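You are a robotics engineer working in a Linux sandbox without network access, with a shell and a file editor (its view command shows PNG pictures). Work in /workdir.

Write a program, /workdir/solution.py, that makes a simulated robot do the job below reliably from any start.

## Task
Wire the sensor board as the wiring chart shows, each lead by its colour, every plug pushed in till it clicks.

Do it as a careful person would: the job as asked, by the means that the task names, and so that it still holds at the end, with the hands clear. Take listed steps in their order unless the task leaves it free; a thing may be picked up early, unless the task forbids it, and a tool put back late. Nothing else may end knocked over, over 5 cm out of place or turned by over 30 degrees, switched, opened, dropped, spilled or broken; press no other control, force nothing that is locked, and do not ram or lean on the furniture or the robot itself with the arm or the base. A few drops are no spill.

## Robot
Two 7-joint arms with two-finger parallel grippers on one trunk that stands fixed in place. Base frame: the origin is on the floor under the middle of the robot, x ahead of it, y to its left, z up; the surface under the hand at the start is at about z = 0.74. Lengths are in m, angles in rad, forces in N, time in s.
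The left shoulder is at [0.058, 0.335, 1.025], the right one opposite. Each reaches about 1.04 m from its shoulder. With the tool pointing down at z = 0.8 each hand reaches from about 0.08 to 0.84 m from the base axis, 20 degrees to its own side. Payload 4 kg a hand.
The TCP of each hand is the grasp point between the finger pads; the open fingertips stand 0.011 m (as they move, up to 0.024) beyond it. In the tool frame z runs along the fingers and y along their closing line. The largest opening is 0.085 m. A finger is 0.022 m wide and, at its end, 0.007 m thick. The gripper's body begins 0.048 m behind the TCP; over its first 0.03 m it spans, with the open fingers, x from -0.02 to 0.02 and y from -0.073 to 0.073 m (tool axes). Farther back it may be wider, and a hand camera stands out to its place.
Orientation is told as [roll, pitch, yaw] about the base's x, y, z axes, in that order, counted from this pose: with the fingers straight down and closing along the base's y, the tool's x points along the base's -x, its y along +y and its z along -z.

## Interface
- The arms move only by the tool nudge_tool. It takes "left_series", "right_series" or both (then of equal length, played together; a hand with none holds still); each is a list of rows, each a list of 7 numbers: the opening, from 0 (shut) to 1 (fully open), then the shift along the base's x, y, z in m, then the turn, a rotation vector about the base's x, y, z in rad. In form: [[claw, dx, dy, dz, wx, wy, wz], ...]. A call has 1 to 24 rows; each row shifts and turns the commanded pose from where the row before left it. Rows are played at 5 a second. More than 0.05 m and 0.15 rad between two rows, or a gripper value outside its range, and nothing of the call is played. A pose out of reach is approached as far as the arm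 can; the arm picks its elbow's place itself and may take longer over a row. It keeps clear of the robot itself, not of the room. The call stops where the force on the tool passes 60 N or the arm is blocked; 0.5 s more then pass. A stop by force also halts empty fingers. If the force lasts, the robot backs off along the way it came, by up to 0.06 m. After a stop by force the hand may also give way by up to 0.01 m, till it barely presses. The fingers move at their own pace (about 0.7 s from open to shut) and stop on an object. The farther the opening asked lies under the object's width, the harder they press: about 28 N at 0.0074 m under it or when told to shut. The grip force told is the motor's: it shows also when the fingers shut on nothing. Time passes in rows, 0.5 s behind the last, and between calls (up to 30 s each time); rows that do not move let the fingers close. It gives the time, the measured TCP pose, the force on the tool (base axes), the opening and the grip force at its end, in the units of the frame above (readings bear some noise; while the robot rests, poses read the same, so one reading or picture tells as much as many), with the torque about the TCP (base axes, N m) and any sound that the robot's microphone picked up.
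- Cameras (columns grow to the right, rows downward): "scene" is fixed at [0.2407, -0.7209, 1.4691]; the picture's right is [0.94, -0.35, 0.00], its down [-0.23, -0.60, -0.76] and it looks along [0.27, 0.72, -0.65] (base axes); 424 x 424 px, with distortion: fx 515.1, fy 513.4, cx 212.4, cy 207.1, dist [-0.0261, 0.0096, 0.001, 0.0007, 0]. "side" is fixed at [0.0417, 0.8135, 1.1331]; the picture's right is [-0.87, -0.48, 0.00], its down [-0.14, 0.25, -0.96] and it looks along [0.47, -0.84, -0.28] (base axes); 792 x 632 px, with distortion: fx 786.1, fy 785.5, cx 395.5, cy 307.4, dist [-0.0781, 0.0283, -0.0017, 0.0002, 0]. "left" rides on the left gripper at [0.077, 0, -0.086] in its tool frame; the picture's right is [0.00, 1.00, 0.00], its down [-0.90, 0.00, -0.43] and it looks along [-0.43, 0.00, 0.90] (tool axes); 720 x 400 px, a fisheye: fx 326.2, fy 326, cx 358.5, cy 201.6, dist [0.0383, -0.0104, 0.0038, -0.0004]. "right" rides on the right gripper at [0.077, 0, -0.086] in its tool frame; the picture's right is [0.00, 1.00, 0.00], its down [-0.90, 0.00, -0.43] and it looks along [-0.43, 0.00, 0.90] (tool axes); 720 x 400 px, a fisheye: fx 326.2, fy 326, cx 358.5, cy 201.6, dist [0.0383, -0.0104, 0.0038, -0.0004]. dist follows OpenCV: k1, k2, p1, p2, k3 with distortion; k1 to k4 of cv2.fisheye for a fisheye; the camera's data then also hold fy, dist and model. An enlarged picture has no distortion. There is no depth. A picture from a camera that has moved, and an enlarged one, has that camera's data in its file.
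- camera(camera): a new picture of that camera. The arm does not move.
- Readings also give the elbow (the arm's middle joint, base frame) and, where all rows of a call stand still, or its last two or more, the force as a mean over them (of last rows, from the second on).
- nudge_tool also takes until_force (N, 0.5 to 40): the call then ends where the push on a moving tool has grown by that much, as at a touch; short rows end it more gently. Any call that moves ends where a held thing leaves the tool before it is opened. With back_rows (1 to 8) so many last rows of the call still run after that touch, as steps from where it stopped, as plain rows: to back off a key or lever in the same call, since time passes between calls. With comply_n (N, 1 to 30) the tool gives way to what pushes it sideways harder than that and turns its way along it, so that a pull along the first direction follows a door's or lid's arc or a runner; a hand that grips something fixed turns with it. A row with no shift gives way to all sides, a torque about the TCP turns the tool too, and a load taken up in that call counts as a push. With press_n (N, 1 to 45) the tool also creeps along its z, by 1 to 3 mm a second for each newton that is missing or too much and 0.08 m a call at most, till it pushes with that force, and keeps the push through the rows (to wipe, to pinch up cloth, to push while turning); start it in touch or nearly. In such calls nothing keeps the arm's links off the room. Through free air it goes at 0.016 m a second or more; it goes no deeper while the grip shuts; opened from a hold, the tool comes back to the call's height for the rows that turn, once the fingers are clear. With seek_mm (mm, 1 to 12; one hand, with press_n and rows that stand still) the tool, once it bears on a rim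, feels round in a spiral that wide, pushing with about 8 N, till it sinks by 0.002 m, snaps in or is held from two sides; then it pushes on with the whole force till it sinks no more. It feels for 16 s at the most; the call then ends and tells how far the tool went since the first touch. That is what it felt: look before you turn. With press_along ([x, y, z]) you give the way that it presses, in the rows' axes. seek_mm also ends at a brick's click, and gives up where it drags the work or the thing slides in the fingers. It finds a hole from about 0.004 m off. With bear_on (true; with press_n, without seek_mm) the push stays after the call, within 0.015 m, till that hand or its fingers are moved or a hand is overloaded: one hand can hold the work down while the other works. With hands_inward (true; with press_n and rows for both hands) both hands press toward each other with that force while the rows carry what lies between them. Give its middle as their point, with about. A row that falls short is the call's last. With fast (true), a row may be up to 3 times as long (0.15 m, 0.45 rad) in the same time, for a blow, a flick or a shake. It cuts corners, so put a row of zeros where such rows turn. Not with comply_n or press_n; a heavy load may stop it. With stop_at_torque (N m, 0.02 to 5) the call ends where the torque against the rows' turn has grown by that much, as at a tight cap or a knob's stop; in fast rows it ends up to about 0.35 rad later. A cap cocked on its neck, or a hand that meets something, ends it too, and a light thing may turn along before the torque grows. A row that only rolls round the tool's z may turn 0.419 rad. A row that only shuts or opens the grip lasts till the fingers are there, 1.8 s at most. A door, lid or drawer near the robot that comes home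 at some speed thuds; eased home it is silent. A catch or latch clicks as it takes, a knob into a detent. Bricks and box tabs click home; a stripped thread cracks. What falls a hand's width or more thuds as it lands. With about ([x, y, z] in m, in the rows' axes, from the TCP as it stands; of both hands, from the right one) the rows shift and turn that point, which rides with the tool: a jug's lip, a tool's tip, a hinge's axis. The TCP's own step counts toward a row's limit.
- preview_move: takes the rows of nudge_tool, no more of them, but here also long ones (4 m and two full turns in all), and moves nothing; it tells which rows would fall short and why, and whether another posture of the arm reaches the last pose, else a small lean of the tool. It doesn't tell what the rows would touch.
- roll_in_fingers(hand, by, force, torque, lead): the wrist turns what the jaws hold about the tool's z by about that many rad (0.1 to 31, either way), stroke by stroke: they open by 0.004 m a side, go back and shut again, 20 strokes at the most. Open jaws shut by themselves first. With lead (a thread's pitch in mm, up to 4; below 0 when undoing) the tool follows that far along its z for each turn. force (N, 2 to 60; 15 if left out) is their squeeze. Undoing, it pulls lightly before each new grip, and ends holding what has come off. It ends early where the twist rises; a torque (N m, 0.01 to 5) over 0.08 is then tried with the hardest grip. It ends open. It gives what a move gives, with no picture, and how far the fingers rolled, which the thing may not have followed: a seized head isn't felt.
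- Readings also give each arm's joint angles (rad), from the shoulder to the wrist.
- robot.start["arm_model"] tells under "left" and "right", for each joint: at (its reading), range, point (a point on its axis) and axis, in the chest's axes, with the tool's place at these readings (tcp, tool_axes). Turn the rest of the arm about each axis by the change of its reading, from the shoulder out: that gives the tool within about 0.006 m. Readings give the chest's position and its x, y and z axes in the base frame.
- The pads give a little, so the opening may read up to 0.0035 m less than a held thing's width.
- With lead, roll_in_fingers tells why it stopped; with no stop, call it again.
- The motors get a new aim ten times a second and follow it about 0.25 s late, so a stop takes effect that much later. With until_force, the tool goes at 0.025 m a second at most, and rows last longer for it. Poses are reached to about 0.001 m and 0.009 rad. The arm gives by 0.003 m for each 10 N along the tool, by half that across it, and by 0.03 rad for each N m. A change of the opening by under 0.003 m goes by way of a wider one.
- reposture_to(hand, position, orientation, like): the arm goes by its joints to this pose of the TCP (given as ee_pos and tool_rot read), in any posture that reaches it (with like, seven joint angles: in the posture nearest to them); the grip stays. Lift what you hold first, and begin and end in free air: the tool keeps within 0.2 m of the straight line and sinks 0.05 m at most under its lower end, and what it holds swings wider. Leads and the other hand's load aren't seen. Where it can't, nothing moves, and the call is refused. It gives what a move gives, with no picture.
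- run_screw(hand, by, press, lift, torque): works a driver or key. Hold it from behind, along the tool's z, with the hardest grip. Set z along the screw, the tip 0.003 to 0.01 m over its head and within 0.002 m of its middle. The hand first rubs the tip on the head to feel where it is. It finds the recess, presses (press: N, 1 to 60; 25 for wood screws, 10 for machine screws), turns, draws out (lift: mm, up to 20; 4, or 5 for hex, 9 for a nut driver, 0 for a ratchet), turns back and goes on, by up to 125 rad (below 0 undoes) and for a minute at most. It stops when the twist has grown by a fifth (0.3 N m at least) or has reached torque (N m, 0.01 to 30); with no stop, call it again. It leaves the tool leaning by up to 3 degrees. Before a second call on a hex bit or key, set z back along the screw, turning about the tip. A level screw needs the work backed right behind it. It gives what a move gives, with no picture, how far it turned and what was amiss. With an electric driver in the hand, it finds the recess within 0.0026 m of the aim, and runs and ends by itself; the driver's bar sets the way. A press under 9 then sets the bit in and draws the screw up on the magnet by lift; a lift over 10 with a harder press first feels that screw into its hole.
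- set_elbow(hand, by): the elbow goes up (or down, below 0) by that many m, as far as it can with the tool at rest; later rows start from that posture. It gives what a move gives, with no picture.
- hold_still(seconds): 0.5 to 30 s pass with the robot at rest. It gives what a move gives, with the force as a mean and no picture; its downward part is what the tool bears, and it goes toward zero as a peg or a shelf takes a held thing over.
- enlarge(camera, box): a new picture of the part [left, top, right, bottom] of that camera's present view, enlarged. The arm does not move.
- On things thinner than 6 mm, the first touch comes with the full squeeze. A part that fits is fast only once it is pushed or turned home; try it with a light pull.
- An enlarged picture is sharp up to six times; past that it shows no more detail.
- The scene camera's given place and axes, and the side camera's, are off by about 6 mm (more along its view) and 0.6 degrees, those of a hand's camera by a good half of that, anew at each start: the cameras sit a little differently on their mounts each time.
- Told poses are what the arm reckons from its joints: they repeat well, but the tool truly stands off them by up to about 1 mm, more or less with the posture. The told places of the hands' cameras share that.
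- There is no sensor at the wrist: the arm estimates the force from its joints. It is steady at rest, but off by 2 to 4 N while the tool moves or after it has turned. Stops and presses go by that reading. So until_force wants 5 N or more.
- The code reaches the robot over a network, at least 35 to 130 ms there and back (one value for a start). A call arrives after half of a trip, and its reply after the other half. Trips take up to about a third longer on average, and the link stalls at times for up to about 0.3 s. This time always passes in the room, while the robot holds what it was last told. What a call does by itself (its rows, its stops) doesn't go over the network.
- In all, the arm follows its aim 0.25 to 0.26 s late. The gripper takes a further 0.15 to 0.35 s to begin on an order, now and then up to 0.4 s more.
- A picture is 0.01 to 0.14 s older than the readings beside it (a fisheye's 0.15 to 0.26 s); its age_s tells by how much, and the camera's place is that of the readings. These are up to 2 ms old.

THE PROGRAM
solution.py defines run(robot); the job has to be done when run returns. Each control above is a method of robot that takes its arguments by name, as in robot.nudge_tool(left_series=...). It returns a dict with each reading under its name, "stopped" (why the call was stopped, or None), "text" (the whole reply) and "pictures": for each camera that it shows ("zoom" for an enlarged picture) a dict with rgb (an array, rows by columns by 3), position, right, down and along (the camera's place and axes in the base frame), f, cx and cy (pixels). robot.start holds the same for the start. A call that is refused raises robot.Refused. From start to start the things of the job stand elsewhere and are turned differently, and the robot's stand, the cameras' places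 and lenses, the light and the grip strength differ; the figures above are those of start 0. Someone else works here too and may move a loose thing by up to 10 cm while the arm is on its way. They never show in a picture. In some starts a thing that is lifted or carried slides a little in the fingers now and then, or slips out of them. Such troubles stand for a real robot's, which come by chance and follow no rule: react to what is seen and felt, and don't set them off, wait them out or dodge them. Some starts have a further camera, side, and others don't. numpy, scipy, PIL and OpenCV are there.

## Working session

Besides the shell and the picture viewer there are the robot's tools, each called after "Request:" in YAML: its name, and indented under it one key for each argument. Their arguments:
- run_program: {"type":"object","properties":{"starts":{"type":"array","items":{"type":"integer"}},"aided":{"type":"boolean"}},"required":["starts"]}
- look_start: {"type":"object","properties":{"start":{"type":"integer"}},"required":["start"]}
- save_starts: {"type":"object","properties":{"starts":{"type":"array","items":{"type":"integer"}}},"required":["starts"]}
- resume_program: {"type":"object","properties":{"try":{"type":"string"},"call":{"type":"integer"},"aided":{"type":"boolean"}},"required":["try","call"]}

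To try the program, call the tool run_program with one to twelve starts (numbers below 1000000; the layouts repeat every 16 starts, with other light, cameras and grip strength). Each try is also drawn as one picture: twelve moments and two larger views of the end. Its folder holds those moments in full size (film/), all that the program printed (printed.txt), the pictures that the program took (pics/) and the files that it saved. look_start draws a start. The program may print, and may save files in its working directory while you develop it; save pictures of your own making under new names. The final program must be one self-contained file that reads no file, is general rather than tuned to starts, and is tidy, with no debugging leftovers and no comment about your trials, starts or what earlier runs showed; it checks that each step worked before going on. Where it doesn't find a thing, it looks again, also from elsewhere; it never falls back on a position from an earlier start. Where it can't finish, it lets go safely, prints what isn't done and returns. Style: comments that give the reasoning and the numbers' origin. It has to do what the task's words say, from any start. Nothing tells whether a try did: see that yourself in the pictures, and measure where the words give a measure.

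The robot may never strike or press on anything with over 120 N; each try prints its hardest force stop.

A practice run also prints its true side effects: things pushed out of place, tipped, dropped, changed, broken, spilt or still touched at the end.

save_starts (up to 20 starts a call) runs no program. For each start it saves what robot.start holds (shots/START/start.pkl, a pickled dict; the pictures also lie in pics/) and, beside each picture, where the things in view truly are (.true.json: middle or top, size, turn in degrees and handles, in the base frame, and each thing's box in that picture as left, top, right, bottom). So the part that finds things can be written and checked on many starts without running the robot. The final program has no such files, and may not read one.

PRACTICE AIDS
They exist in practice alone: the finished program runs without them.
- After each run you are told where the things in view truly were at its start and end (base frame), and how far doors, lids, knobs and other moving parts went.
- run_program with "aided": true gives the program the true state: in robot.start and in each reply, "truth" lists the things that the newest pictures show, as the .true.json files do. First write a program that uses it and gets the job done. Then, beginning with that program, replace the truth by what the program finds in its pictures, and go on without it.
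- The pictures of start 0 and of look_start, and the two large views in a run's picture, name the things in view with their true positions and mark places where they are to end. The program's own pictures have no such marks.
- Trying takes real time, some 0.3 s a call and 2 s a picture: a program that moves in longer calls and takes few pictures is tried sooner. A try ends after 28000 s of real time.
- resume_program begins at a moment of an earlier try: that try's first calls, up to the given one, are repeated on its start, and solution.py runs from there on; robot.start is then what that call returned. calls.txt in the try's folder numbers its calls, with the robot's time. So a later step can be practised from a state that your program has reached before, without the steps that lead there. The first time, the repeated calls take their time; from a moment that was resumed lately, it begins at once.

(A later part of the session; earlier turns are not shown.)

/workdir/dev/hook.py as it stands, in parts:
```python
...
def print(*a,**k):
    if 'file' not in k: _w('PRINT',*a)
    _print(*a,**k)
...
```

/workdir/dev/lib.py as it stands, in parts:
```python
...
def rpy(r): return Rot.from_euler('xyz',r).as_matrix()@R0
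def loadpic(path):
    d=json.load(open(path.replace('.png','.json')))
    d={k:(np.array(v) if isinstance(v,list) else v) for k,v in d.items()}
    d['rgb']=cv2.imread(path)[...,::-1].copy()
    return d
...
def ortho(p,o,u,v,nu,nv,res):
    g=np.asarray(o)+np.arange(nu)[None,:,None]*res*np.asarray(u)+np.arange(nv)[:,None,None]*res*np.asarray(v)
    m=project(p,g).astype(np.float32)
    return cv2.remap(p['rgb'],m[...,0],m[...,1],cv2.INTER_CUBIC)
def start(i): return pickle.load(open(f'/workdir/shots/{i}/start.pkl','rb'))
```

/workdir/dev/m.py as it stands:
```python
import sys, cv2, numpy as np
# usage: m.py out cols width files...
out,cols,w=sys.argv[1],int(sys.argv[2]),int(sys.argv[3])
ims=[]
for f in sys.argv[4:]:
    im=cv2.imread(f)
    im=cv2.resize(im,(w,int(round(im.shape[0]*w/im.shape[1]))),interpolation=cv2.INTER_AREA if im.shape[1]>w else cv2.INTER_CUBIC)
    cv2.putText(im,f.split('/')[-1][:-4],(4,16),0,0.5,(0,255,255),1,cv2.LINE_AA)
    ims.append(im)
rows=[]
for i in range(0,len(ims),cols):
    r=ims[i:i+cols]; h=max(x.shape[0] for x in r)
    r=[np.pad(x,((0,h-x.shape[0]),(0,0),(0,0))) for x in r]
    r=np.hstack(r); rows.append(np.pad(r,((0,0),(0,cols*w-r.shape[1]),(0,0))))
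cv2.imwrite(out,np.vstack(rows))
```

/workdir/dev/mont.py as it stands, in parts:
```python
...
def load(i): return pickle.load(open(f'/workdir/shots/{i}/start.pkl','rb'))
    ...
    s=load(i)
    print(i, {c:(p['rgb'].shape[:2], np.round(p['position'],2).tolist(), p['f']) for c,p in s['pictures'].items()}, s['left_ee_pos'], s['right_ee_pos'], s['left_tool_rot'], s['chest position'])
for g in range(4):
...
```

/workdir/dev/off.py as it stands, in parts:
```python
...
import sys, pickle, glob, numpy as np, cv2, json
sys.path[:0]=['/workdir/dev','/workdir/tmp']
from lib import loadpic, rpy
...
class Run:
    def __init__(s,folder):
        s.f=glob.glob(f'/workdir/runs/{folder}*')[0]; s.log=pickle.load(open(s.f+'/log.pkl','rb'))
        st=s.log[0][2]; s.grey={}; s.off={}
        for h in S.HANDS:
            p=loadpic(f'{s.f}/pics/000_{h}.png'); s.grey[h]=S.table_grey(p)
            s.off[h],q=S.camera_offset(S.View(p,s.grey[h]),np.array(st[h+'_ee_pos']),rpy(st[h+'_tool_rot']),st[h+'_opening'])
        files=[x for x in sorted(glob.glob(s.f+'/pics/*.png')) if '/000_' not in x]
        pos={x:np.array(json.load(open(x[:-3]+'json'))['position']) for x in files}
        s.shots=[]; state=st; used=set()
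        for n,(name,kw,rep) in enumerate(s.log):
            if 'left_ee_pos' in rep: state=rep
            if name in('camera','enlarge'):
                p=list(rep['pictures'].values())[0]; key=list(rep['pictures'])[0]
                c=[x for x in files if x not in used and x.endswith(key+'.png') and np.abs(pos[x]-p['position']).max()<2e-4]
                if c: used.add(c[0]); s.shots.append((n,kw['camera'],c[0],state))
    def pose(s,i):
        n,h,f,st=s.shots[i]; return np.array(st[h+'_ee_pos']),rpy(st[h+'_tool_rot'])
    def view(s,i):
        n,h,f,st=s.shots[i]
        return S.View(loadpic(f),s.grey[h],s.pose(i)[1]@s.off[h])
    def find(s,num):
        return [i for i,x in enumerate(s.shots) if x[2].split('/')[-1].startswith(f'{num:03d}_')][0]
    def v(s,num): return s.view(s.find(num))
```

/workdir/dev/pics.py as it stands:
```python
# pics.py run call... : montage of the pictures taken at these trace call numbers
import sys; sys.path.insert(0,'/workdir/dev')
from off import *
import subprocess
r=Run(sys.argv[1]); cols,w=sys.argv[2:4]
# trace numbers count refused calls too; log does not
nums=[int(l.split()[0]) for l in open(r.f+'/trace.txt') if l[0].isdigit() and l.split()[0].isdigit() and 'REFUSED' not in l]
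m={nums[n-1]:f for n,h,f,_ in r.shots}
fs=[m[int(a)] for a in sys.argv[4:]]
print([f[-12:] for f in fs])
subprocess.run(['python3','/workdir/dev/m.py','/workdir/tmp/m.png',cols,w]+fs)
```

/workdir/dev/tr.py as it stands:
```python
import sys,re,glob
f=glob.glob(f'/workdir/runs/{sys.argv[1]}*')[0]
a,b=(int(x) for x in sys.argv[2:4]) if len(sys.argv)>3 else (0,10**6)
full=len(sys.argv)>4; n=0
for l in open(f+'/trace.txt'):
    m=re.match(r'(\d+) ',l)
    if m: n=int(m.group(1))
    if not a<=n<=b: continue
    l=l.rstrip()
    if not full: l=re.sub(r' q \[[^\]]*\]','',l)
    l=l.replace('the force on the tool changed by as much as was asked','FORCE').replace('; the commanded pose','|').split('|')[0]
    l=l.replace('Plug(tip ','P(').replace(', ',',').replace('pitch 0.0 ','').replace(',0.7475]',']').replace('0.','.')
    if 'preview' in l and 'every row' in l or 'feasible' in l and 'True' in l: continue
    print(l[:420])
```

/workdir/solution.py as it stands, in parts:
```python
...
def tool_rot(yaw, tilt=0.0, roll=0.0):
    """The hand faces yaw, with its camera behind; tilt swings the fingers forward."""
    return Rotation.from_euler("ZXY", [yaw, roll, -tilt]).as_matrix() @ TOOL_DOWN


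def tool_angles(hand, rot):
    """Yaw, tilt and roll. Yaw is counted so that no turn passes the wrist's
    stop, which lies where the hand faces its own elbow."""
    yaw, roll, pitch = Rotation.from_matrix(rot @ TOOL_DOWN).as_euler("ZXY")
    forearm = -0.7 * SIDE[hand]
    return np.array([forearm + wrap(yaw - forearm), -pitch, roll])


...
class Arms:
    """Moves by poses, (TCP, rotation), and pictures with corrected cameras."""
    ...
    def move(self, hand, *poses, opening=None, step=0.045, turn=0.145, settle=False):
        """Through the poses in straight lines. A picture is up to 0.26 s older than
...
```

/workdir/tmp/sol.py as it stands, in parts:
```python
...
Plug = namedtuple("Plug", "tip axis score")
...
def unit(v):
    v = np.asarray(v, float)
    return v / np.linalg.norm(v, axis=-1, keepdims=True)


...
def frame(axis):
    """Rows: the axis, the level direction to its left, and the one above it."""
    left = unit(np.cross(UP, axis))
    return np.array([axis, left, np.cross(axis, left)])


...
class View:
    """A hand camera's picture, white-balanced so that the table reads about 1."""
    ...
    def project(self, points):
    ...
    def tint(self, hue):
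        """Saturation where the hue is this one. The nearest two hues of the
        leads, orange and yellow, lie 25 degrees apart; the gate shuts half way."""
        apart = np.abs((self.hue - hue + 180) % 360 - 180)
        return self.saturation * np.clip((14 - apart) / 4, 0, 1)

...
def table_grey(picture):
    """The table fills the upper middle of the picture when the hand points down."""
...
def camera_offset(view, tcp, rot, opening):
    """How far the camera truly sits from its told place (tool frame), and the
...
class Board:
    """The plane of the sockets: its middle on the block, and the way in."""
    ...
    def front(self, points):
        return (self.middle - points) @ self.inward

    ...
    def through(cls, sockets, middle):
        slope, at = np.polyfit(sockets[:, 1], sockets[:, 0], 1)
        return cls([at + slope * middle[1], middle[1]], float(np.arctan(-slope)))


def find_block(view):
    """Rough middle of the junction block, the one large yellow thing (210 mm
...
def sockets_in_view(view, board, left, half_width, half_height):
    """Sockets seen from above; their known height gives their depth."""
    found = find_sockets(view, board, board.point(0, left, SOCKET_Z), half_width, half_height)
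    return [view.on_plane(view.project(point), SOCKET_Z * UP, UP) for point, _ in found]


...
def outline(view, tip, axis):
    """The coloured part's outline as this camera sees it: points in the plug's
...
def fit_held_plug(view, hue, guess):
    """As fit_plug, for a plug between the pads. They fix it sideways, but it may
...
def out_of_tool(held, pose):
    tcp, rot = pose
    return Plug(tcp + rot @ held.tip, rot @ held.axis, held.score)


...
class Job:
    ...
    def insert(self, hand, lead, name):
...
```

```bash
cd /workdir && cat > tmp/t4.py <<'E'
import sys; sys.path.insert(0,'/workdir/dev')
from off import *
r=Run('008')
H={'blue':225,'yellow':45,'orange':19,'purple':268,'green':133}
ims=[]
for num in (37,81,143,182,275,319):
    i=r.find(num); n,h,f,st=r.shots[i]; rep=r.log[n][2]; pose=r.pose(i); v=r.view(i)
    t=min([t for t in rep['truth'] if 'plug' in t['name']],key=lambda t:np.linalg.norm(np.array(t['centre'])-pose[0]))
    hue=H[t['name'].split()[0]]
    g=S.out_of_tool(S.Plug(np.array([-.0334,0,.0264]),np.array([-np.cos(.19),0,np.sin(.19)]),0),pose)
    p=S.fit_held_plug(v,hue,g)
    im=v.picture['rgb'][...,::-1].copy()
    ti=cv2.cvtColor((np.clip(v.tint(hue),0,1)*255).astype(np.uint8),cv2.COLOR_GRAY2BGR)
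    loc,nor=S.outline(v,p.tip,p.axis)
    for q in v.project(p.tip+loc@S.frame(p.axis)):
        for a in (im,ti): cv2.circle(a,tuple(q.round().astype(int)),2,(0,0,255) if hue!=19 else (255,255,0),-1)
    ims.append(np.vstack([im[:480,220:490],ti[:480,220:490]]))
    print(num,np.degrees(np.arcsin(p.axis[2])).round(1),t['tilt']-90,(p.tip-.0275*p.axis-t['centre']).round(4))
cv2.imwrite('tmp/m.png',np.hstack(ims))
E
python3 tmp/t4.py
```

```text
37 0.4 -1 [0.0014 0.0005 0.0002]
81 -7.9 -1 [-0.0039  0.0001  0.0042]
143 -6.6 -1 [-0.0041  0.0003  0.0037]
182 -5.1 0 [-0.0032  0.0002  0.0036]
275 -1.0 0 [0.0003 0.     0.0015]
319 -4.8 -4 [-0.0002  0.0001  0.0004]
```

View /workdir/tmp/m.png

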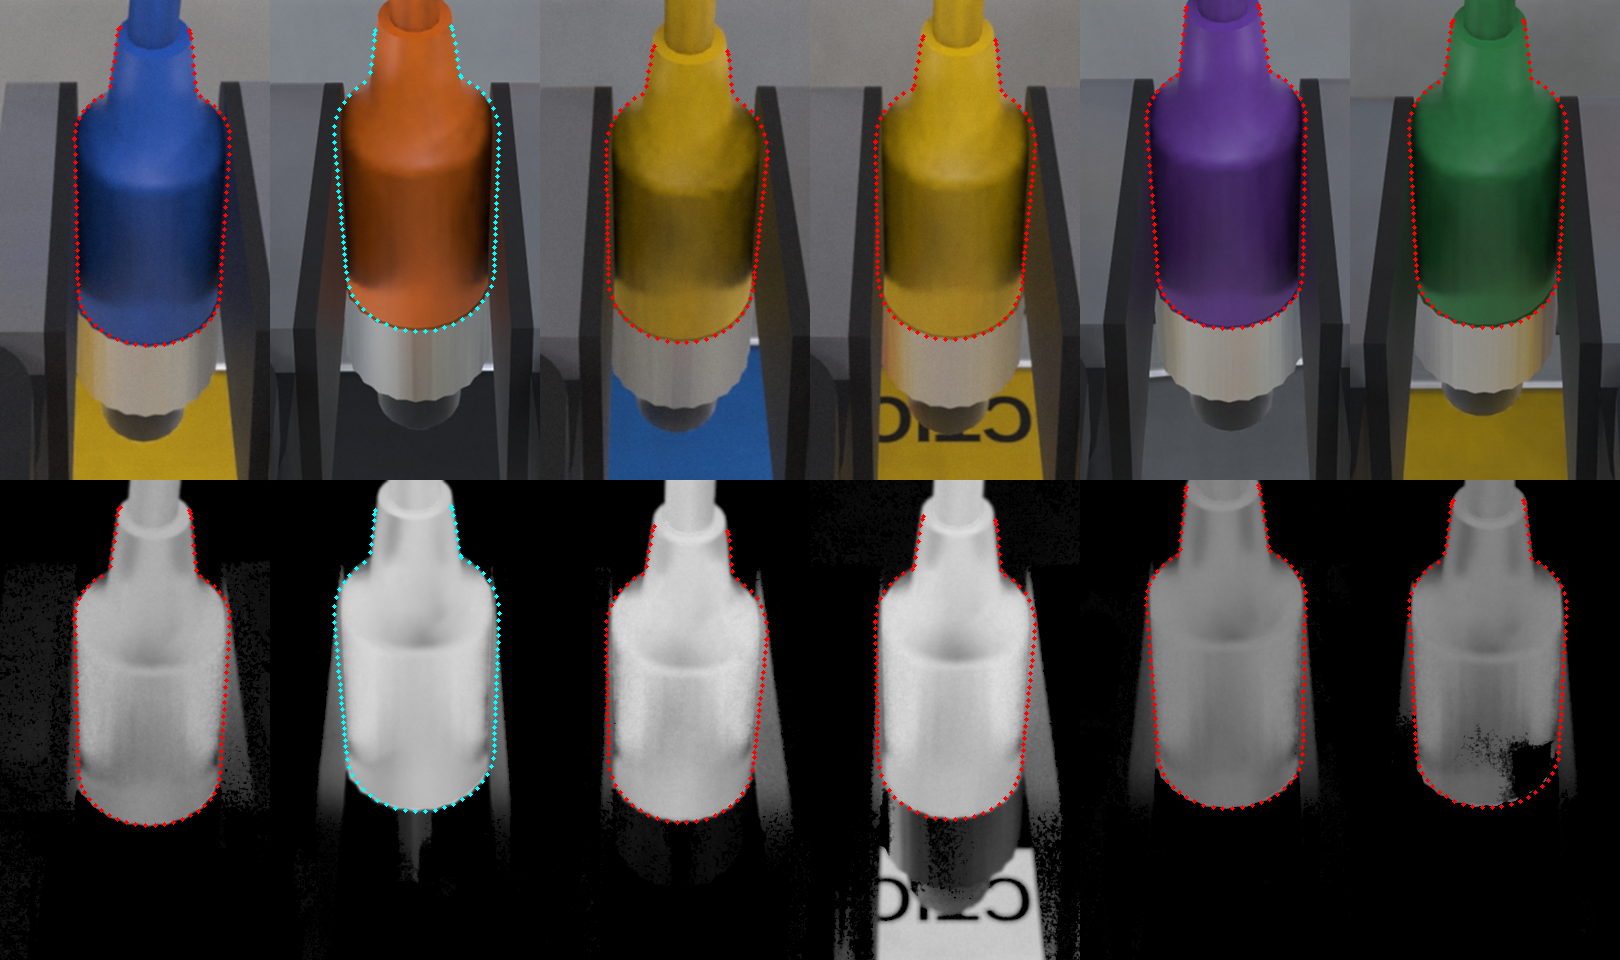

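```bash
cd /workdir && cat > tmp/t5.py <<'E'
import sys; sys.path.insert(0,'/workdir/dev')
from lib import *
ims=[]
for i in range(16):
    s=start(i); res=0.0026
    o=[0.80,0.65,0.745]; a=[]
    for h in('left','right'):
        a.append(ortho(s['pictures'][h],o,[0,-1,0],[-1,0,0],int(1.25/res),int(0.66/res),res))
    ym=(s['left_ee_pos'][1]+s['right_ee_pos'][1])/2; c=int((0.65-ym)/res)
    im=np.hstack([a[0][:,:c],a[1][:,c:]])[...,::-1].copy()
    cv2.putText(im,str(i),(4,20),0,0.7,(0,255,255),2)
    ims.append(im)
cv2.imwrite('tmp/m.png',np.vstack([np.hstack(ims[k:k+4]) for k in range(0,16,4)]))
E
python3 tmp/t5.py
```

```text
(no output)
```

View /workdir/tmp/m.png

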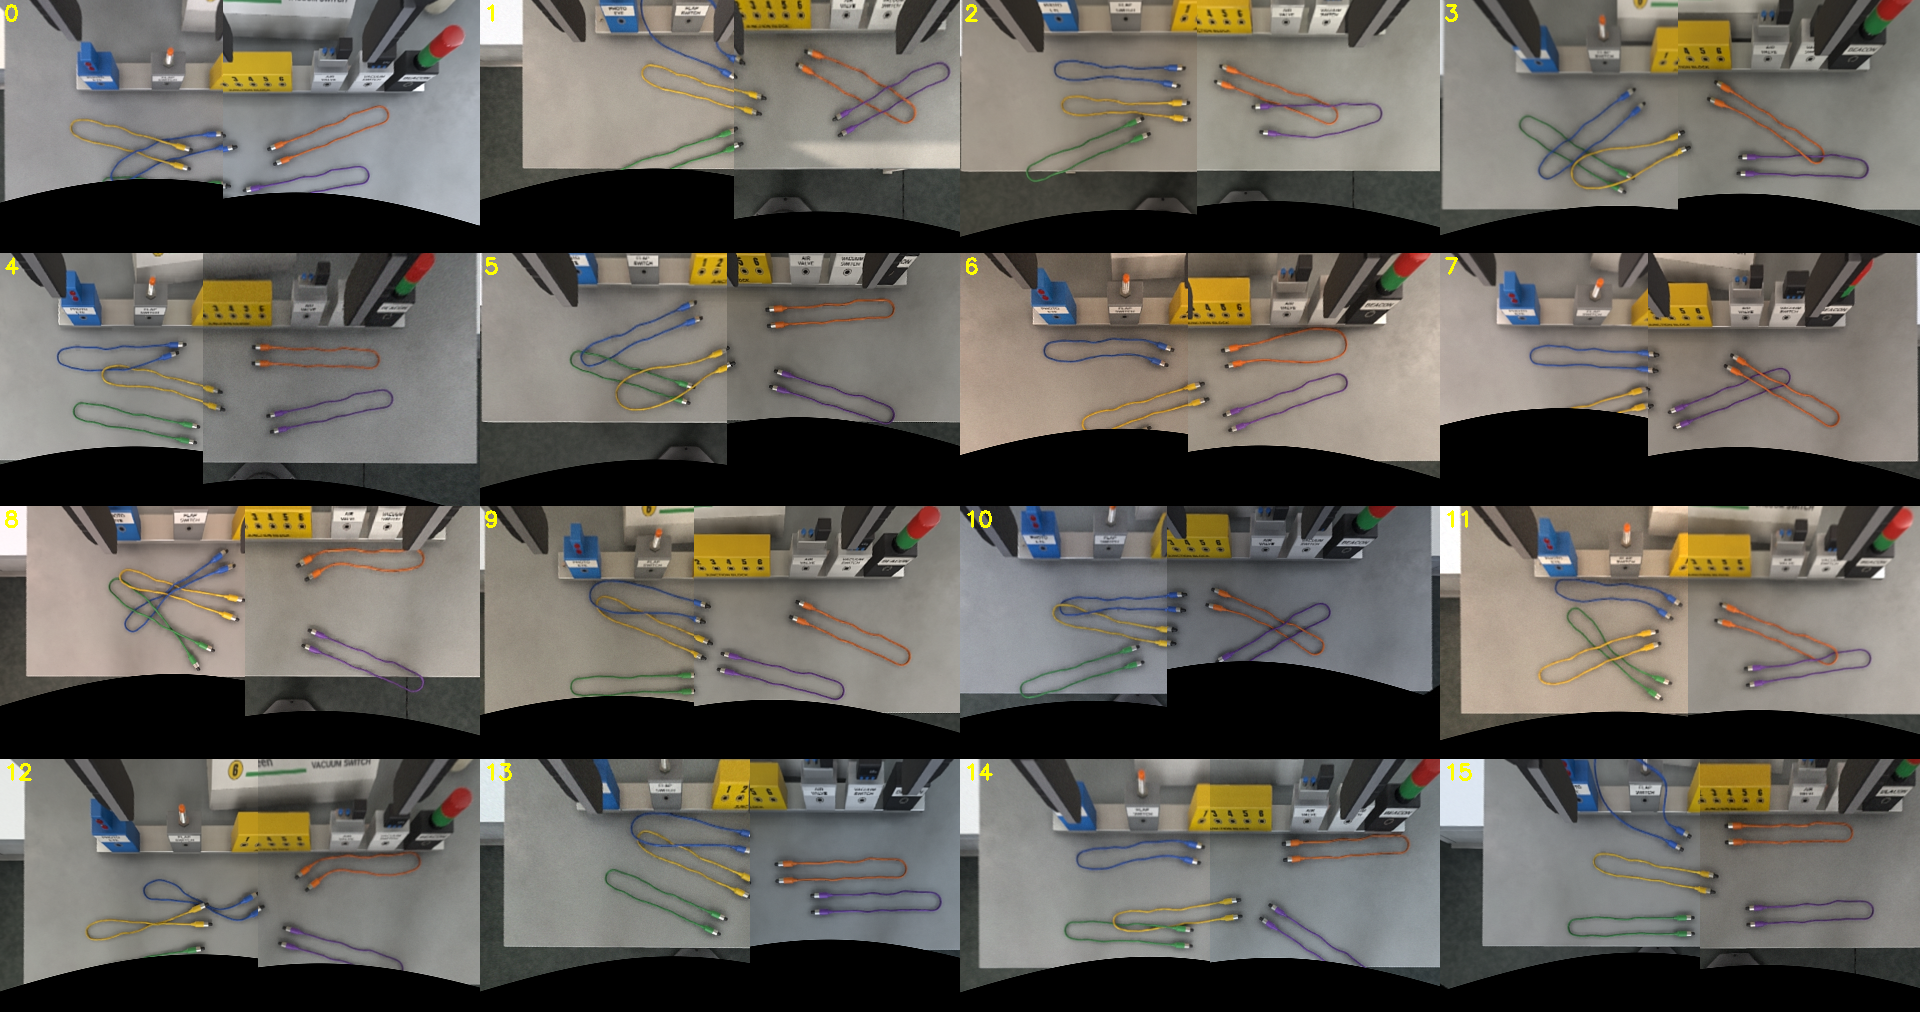

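```bash
cd /workdir
python3 - <<'E'
import sys; sys.path.insert(0,'dev')
from lib import *
ims=[]
for i in (1,17,15,31):
    s=start(i)
    import glob
    t=[t for f in glob.glob(f'shots/{i}/pics/*.true.json') for t in json.load(open(f))['things'] if t['name']=='blue lead'][0]
    c=np.array(t['centre']); row=[]
    for cam in ('left','side' if 'side' in s['pictures'] else 'scene'):
        p=s['pictures'][cam]; u=project(p,c).round().astype(int); r=100 if cam!='scene' else 70
        if cam=='side': r=150
        im=np.pad(p['rgb'],((200,200),(200,200),(0,0)))[u[1]+200-r:u[1]+200+r,u[0]+200-r:u[0]+200+r]
        row.append(cv2.resize(im,(450,450),interpolation=cv2.INTER_CUBIC)[...,::-1])
    ims.append(np.vstack(row)); print(i,t)
cv2.imwrite('tmp/m.png',np.hstack(ims))
E
```

```text
1 {'name': 'blue lead', 'centre': [0.701, 0.127, 0.781], 'corners': [[0.62, 0.03, 0.747], [0.656, 0.009, 0.747], [0.766, 0.218, 0.804], [0.736, 0.227, 0.77]], 'top_z': 0.843, 'box': [274, 265, 335, 366]}
17 {'name': 'blue lead', 'centre': [0.701, 0.127, 0.781], 'corners': [[0.62, 0.03, 0.747], [0.656, 0.01, 0.747], [0.766, 0.218, 0.804], [0.736, 0.227, 0.77]], 'top_z': 0.843, 'box': [99, 366, 296, 483]}
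15 {'name': 'blue lead', 'centre': [0.671, 0.147, 0.789], 'corners': [[0.59, 0.062, 0.747], [0.625, 0.042, 0.747], [0.745, 0.228, 0.811], [0.709, 0.235, 0.773]], 'top_z': 0.854, 'box': [104, 348, 292, 462]}
31 {'name': 'blue lead', 'centre': [0.671, 0.146, 0.789], 'corners': [[0.59, 0.062, 0.747], [0.625, 0.042, 0.747], [0.745, 0.228, 0.811], [0.709, 0.235, 0.773]], 'top_z': 0.854, 'box': [159, 334, 343, 442]}
```

View /workdir/tmp/m.png

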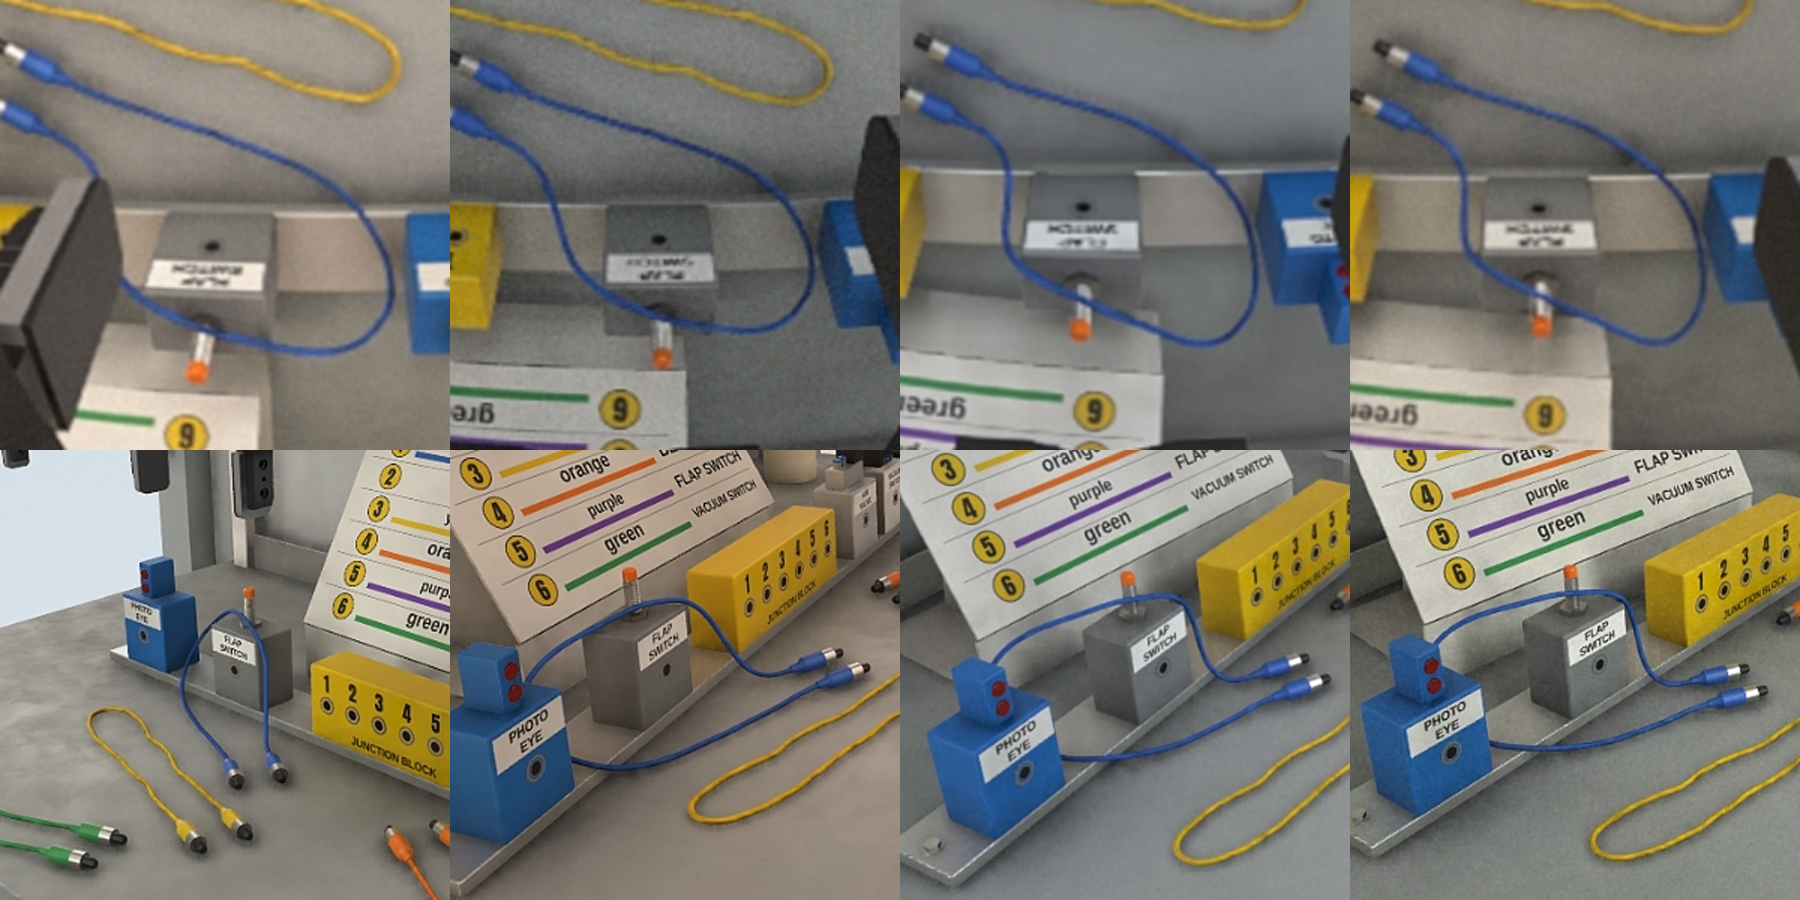

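```bash
cd /workdir && sed -n 270,282p runs/008_start0/calls.txt && cat src/[a-e]_*.py > solution.py && cat >> solution.py <<'E'
def run(robot):
    a=Arms(robot); a.opening['right']=0.0
    p0=a.pose('right'); y0=tool_angles('right',p0[1])[0]
    robot.camera(camera='side')
    p1=p0[0]+[0,0,0.085]; p2=np.array([0.448,-0.088,0.855])
    a.move('right',(p1,p0[1]),step=.028); robot.camera(camera='side')
    for t in (.25,.5,.75,1):
        a.move('right',(p1+(p2-p1)*t,tool_rot(y0*(1-t),.19)),step=.028,turn=.12); robot.camera(camera='side')
    a.move('right',(np.array([0.4626,-0.088,0.825]),tool_rot(0,.19)),step=.028,turn=.12); robot.camera(camera='side')
    a.move('right',(np.array([0.515,-0.085,0.812]),tool_rot(0,.19)),step=.012,turn=.12); robot.camera(camera='side')
E
```

```text
270 533.8 s preview_move
271 537.2 s nudge_tool
272 537.4 s enlarge
273 538.7 s nudge_tool
274 540.3 s nudge_tool
275 541.9 s nudge_tool
276 546.4 s nudge_tool
277 546.5 s enlarge
278 548.6 s nudge_tool
279 551.2 s nudge_tool
280 552.7 s nudge_tool
281 554.5 s nudge_tool
282 556.5 s nudge_tool
```

Request:
resume_program:
  try: "008_start0"
  call: 275
  aided: true

```text
start 0: the program ran to its end; ended at 552 s after 15 calls; force stops 0; side effects: sensor green lead b is still touched; picture: runs/009_start0/film.png
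truly, at the start (base frame, m): yellow lead middle [0.434, 0.34, 0.743]; yellow plug middle [0.363, 0.18, 0.748], turned -178.0 degrees; yellow plug middle [0.412, 0.175, 0.748], turned -160.0 degrees; purple lead middle [0.323, -0.176, 0.743]; purple plug middle [0.269, -0.014, 0.747], turned -169.0 degrees; purple plug middle [0.31, -0.005, 0.747], turned -169.0 degrees; blue lead middle [0.386, 0.241, 0.745]; blue plug middle [0.414, 0.064, 0.747], turned 12.0 degrees; blue plug middle [0.447, 0.095, 0.747], turned 4.0 degrees; green lead middle [0.305, 0.252, 0.743]; green plug middle [0.275, 0.084, 0.747], turned 177.0 degrees; green plug middle [0.317, 0.082, 0.747], turned 177.0 degrees; orange lead middle [0.464, -0.233, 0.743]; orange plug middle [0.382, -0.083, 0.747], turned -159.0 degrees; orange plug middle [0.421, -0.067, 0.747], turned -159.0 degrees; wiring chart middle [0.805, -0.035, 0.903], turned -92.0 degrees
truly, at the end (base frame, m): yellow lead middle [0.406, 0.2, 0.756]; yellow plug middle [0.543, 0.017, 0.789], turned -99.0 degrees; yellow plug middle [0.542, 0.375, 0.789], turned -103.0 degrees; purple lead middle [0.39, 0.075, 0.766]; purple plug middle [0.543, 0.221, 0.789], turned 79.0 degrees; purple plug middle [0.543, -0.05, 0.789], turned 79.0 degrees; blue lead middle [0.402, -0.054, 0.76]; blue plug middle [0.543, -0.19, 0.789], turned -126.0 degrees; blue plug middle [0.543, 0.084, 0.79], turned -89.0 degrees; green lead middle [0.279, 0.03, 0.714]; green plug middle [0.144, 0.067, 0.494], turned -141.0 degrees; green plug middle [0.524, -0.084, 0.79], turned -66.0 degrees; orange lead middle [0.51, -0.197, 0.766]; orange plug middle [0.543, -0.016, 0.788], turned 106.0 degrees; orange plug middle [0.543, -0.38, 0.789], turned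 75.0 degrees; wiring chart middle [0.805, -0.035, 0.903], turned -92.0 degrees
```

```bash
cd /workdir && python3 - <<'E'
import glob,cv2,numpy as np
fs=sorted(glob.glob('runs/009_start0/pics/*side.png')); print(fs)
ims=[cv2.imread(f)[200:632,200:792] for f in fs][-8:]
ims=[cv2.resize(i,(480,350),interpolation=cv2.INTER_AREA) for i in ims]
while len(ims)<8: ims.append(ims[0]*0)
cv2.imwrite('tmp/m.png',np.vstack([np.hstack(ims[:4]),np.hstack(ims[4:])]))
E
```

```text
['runs/009_start0/pics/319_side.png', 'runs/009_start0/pics/321_side.png', 'runs/009_start0/pics/323_side.png', 'runs/009_start0/pics/325_side.png', 'runs/009_start0/pics/327_side.png', 'runs/009_start0/pics/329_side.png', 'runs/009_start0/pics/331_side.png', 'runs/009_start0/pics/333_side.png']
```

View /workdir/tmp/m.png

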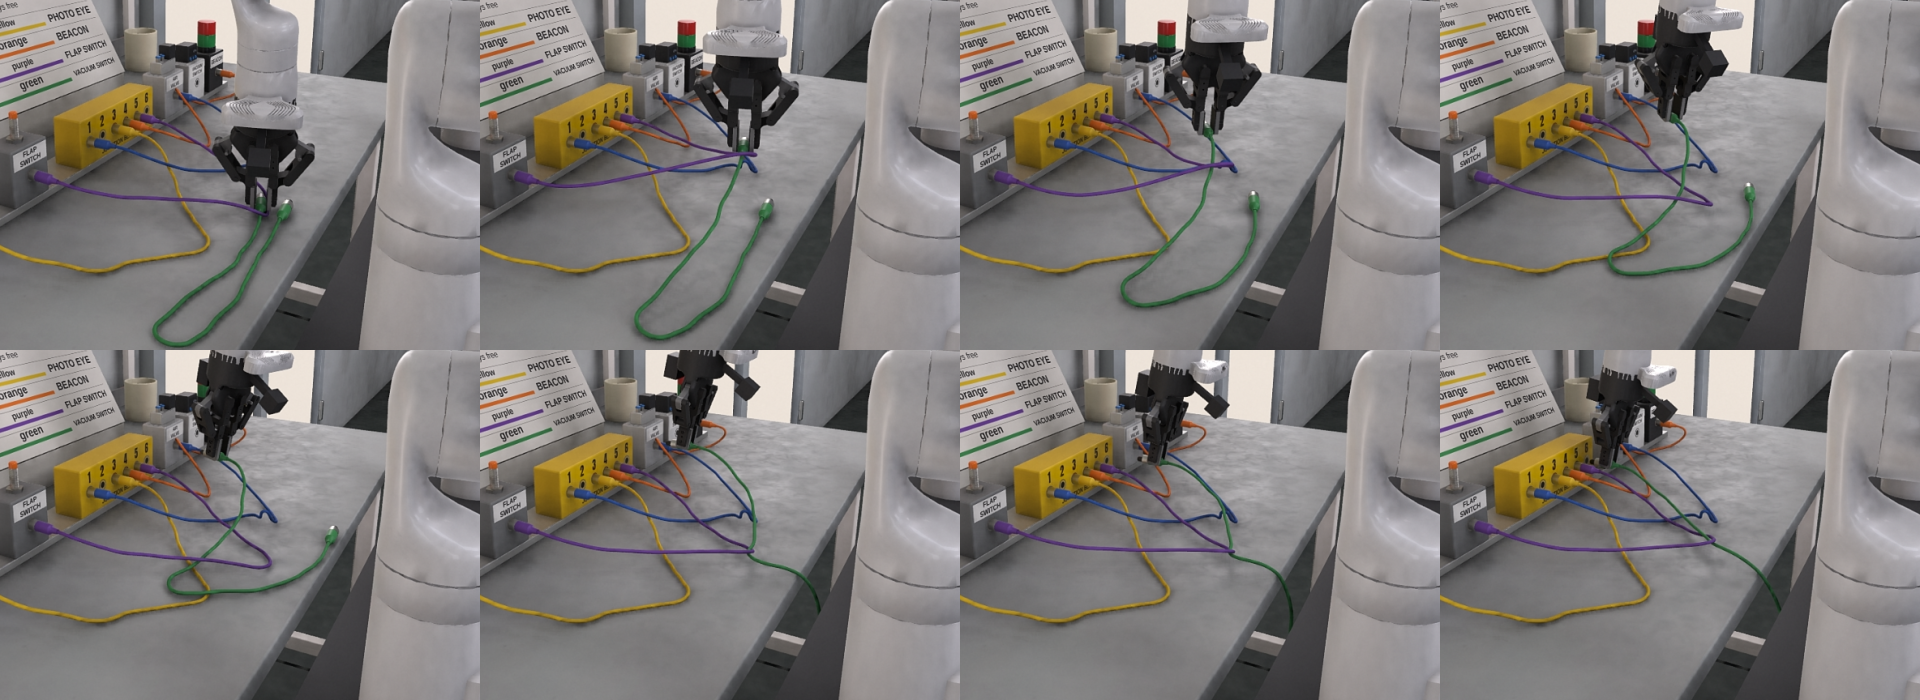

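```bash
cd /workdir
python3 dev/pics.py 008 3 640 106 128 132 142 146 171
```

```text
['131_left.png', '56_right.png', '161_zoom.png', '72_right.png', '176_zoom.png', '204_zoom.png']
```

View /workdir/tmp/m.png

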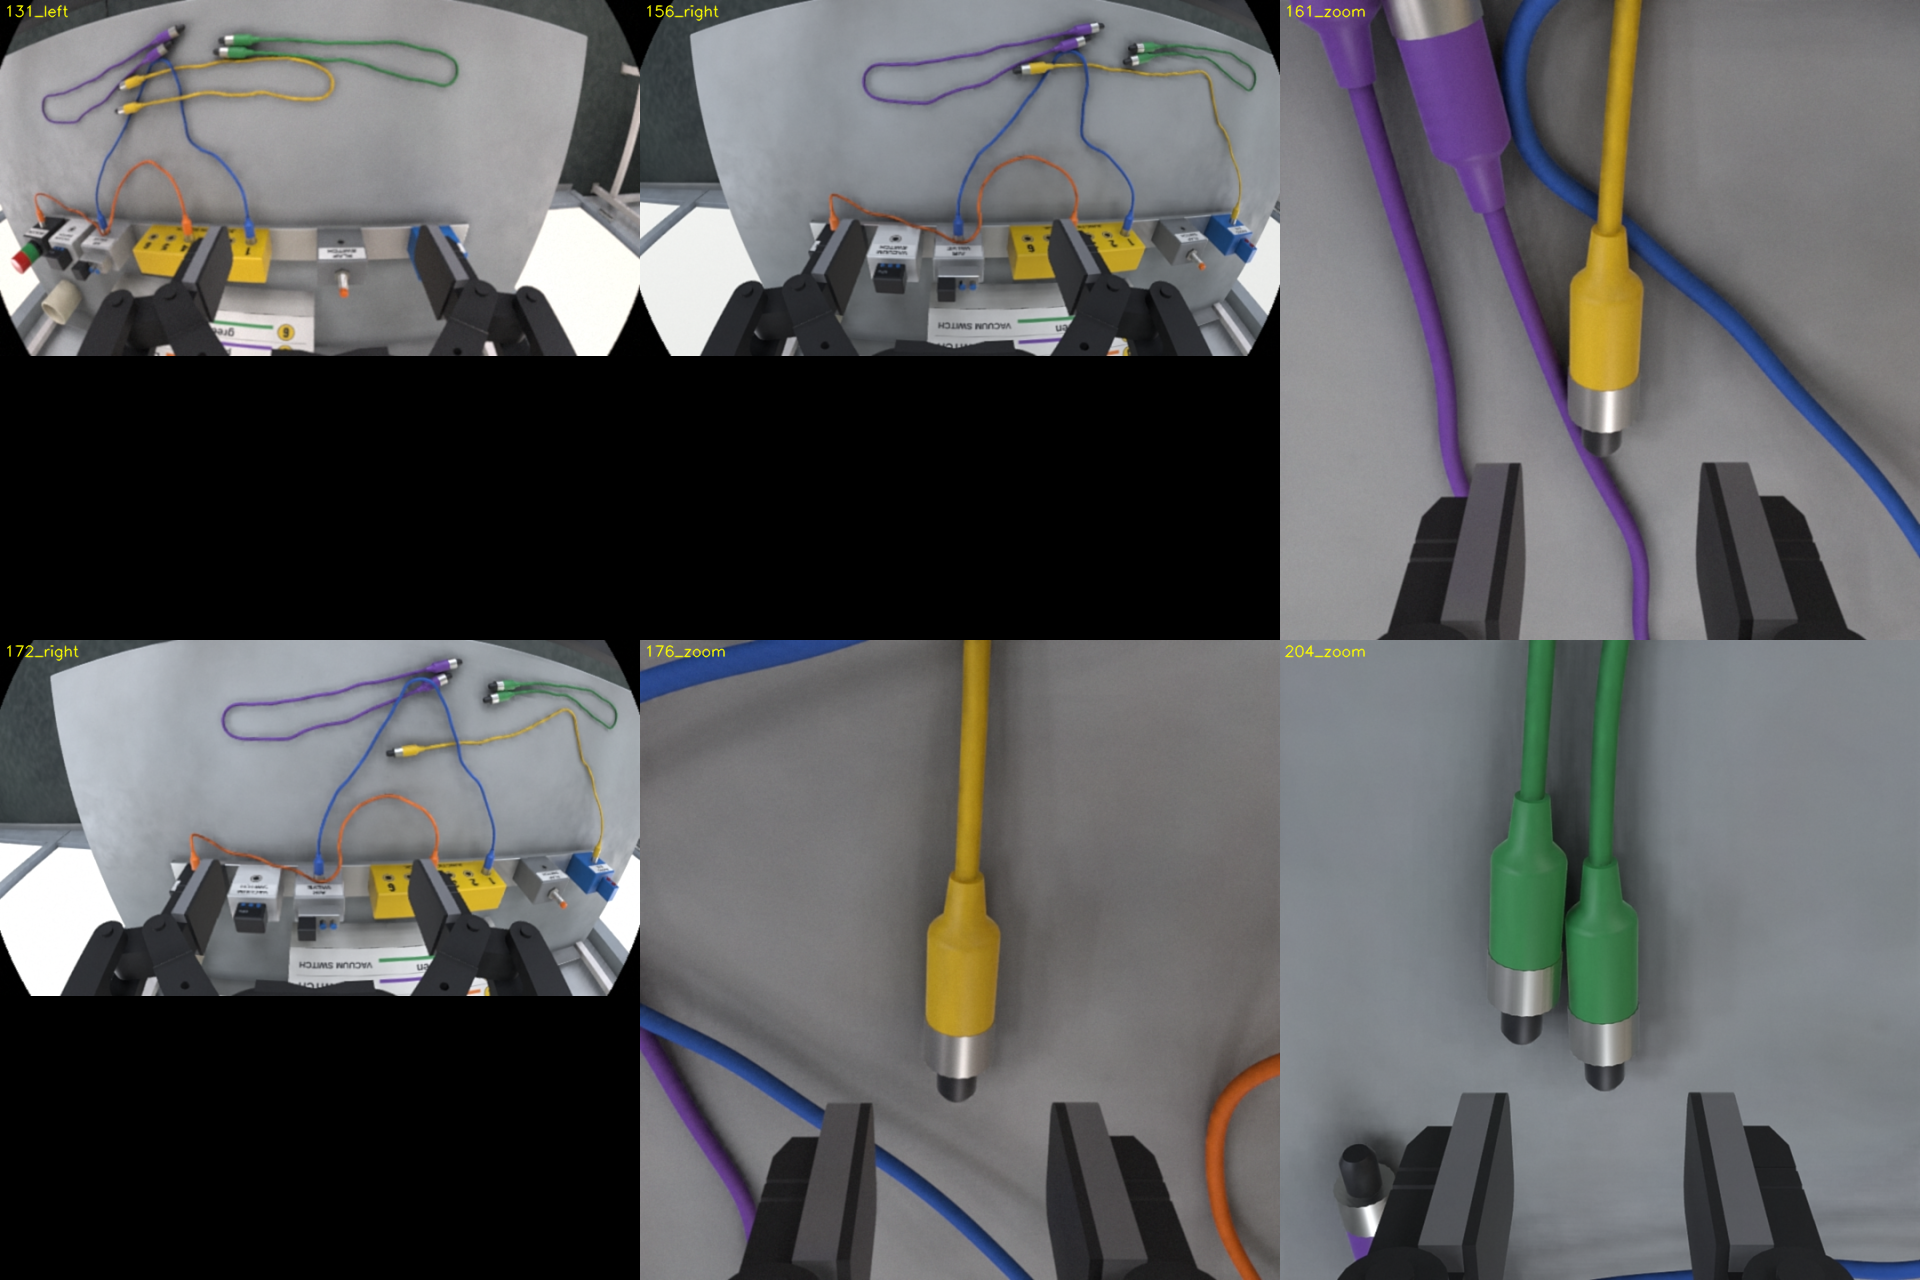

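```bash
cd /workdir && python3 - <<'E'
import sys; sys.path.insert(0,'dev')
from lib import *
import pickle
log=pickle.load(open('runs/008_start0/log.pkl','rb'))
st=log[275][2]; tcp=np.array(st['right_ee_pos']); R=rpy(st['right_tool_rot'])
ims=[]
def draw(f,tcp,R,ax):
    p=loadpic(f); res=0.0004
    u=R[:,ax]; v=R[:,2]
    im=ortho(p,tcp-0.13*u-0.24*v,u,v,650,700,res)[...,::-1].copy()
    im=np.clip((im/255.)**0.6*255,0,255).astype(np.uint8)
    for k in range(-12,13,2):
        x=int((0.13+k/100)/res); cv2.line(im,(x,0),(x,700),(0,255,255) if k==0 else (0,160,0),1); cv2.putText(im,str(k),(x+2,12),0,.4,(0,0,255),1)
    for k in range(-22,4,2):
        y=int((0.24+k/100)/res); cv2.line(im,(0,y),(650,y),(0,255,255) if k==0 else (0,160,0),1); cv2.putText(im,str(k),(2,y-2),0,.4,(0,0,255),1)
    d=tcp-p['position']; print((d/np.linalg.norm(d))@R)
    return im
ims.append(draw('runs/009_start0/pics/321_side.png',tcp+[0,0,.085],R,1))
ims.append(draw('runs/009_start0/pics/333_side.png',np.array([0.515,-0.085,0.812]),rpy([0,-.19,0]),0))
cv2.imwrite('tmp/m.png',np.hstack(ims))
E
cat > tmp/t6.py <<'E'
import sys,glob; sys.path.insert(0,'/workdir/dev')
from off import *
from lib import start
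for i in range(16):
    s=start(i); P=[]
    for h in S.HANDS:
        p=s['pictures'][h]; g=S.table_grey(p); pose=np.array(s[h+'_ee_pos']),rpy(s[h+'_tool_rot'])
        o,q=S.camera_offset(S.View(p,g),*pose,s[h+'_opening']); v=S.View(p,g,pose[1]@o)
        c=S.find_block(v)
        if c is None: continue
        b=S.Board(c-[.015,0,0],0)
        P+=[x for x in S.sockets_in_view(v,b,0,.45,.06)]
    P=np.array(P); best=None
    for a in P:
        for c in P:
            if a[1]-c[1]>.1:
                d=np.abs(np.cross(P-a,S.unit(c-a))[:,2])<.004
                if best is None or d.sum()>best.sum(): best=d
    b=S.Board.through(P[best],P[best].mean(0))
    T={tuple(t['centre']):t for f in glob.glob(f'shots/{i}/pics/*.true.json') for t in json.load(open(f))['things'] if 'plug' in t['name']}
    print(i,best.sum(),f'yaw {np.degrees(b.yaw):.0f}',[(t['name'][:3],round(1000*float(b.front(np.array(c)))),round((t['yaw']-np.degrees(b.yaw)+90)%180-90)) for c,t in T.items() if b.front(np.array(c))<.09])
E
python3 tmp/t6.py 2>&1 | tail -17
```

```text
[-0.85787828  0.03581853  0.51260305]
[-0.37944152 -0.84358933  0.37997524]
0 16 yaw -0 []
1 16 yaw 0 [('blu', 68, -31), ('ora', 58, -17)]
2 13 yaw 0 [('blu', 84, 2), ('ora', 85, -36)]
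3 19 yaw 0 [('blu', 89, 42), ('blu', 50, 34), ('ora', 75, -21), ('ora', 36, -30)]
4 17 yaw -0 [('blu', 74, 15), ('blu', 45, 3), ('ora', 90, -1), ('ora', 48, -2)]
5 13 yaw -0 [('blu', 90, 20), ('blu', 51, 23), ('ora', 59, 5)]
6 16 yaw 0 [('blu', 51, -20), ('ora', 55, 12)]
7 14 yaw -0 [('blu', 64, -2), ('ora', 80, -43)]
8 13 yaw 0 [('blu', 67, 19), ('blu', 35, 34), ('ora', 87, 32), ('ora', 52, 31)]
9 18 yaw 0 [('blu', 64, -18), ('ora', 69, -24)]
10 17 yaw -0 [('ora', 85, -21)]
11 18 yaw -0 [('blu', 58, -33), ('ora', 77, -22)]
12 18 yaw 0 [('ora', 82, 39), ('ora', 49, 37)]
13 15 yaw -0 [('blu', 57, -14)]
14 16 yaw -0 [('blu', 69, -15), ('blu', 28, -14), ('ora', 65, 5), ('ora', 23, 4)]
15 13 yaw -0 [('blu', 79, -30), ('blu', 44, -30), ('ora', 71, 2), ('ora', 29, 1)]
```

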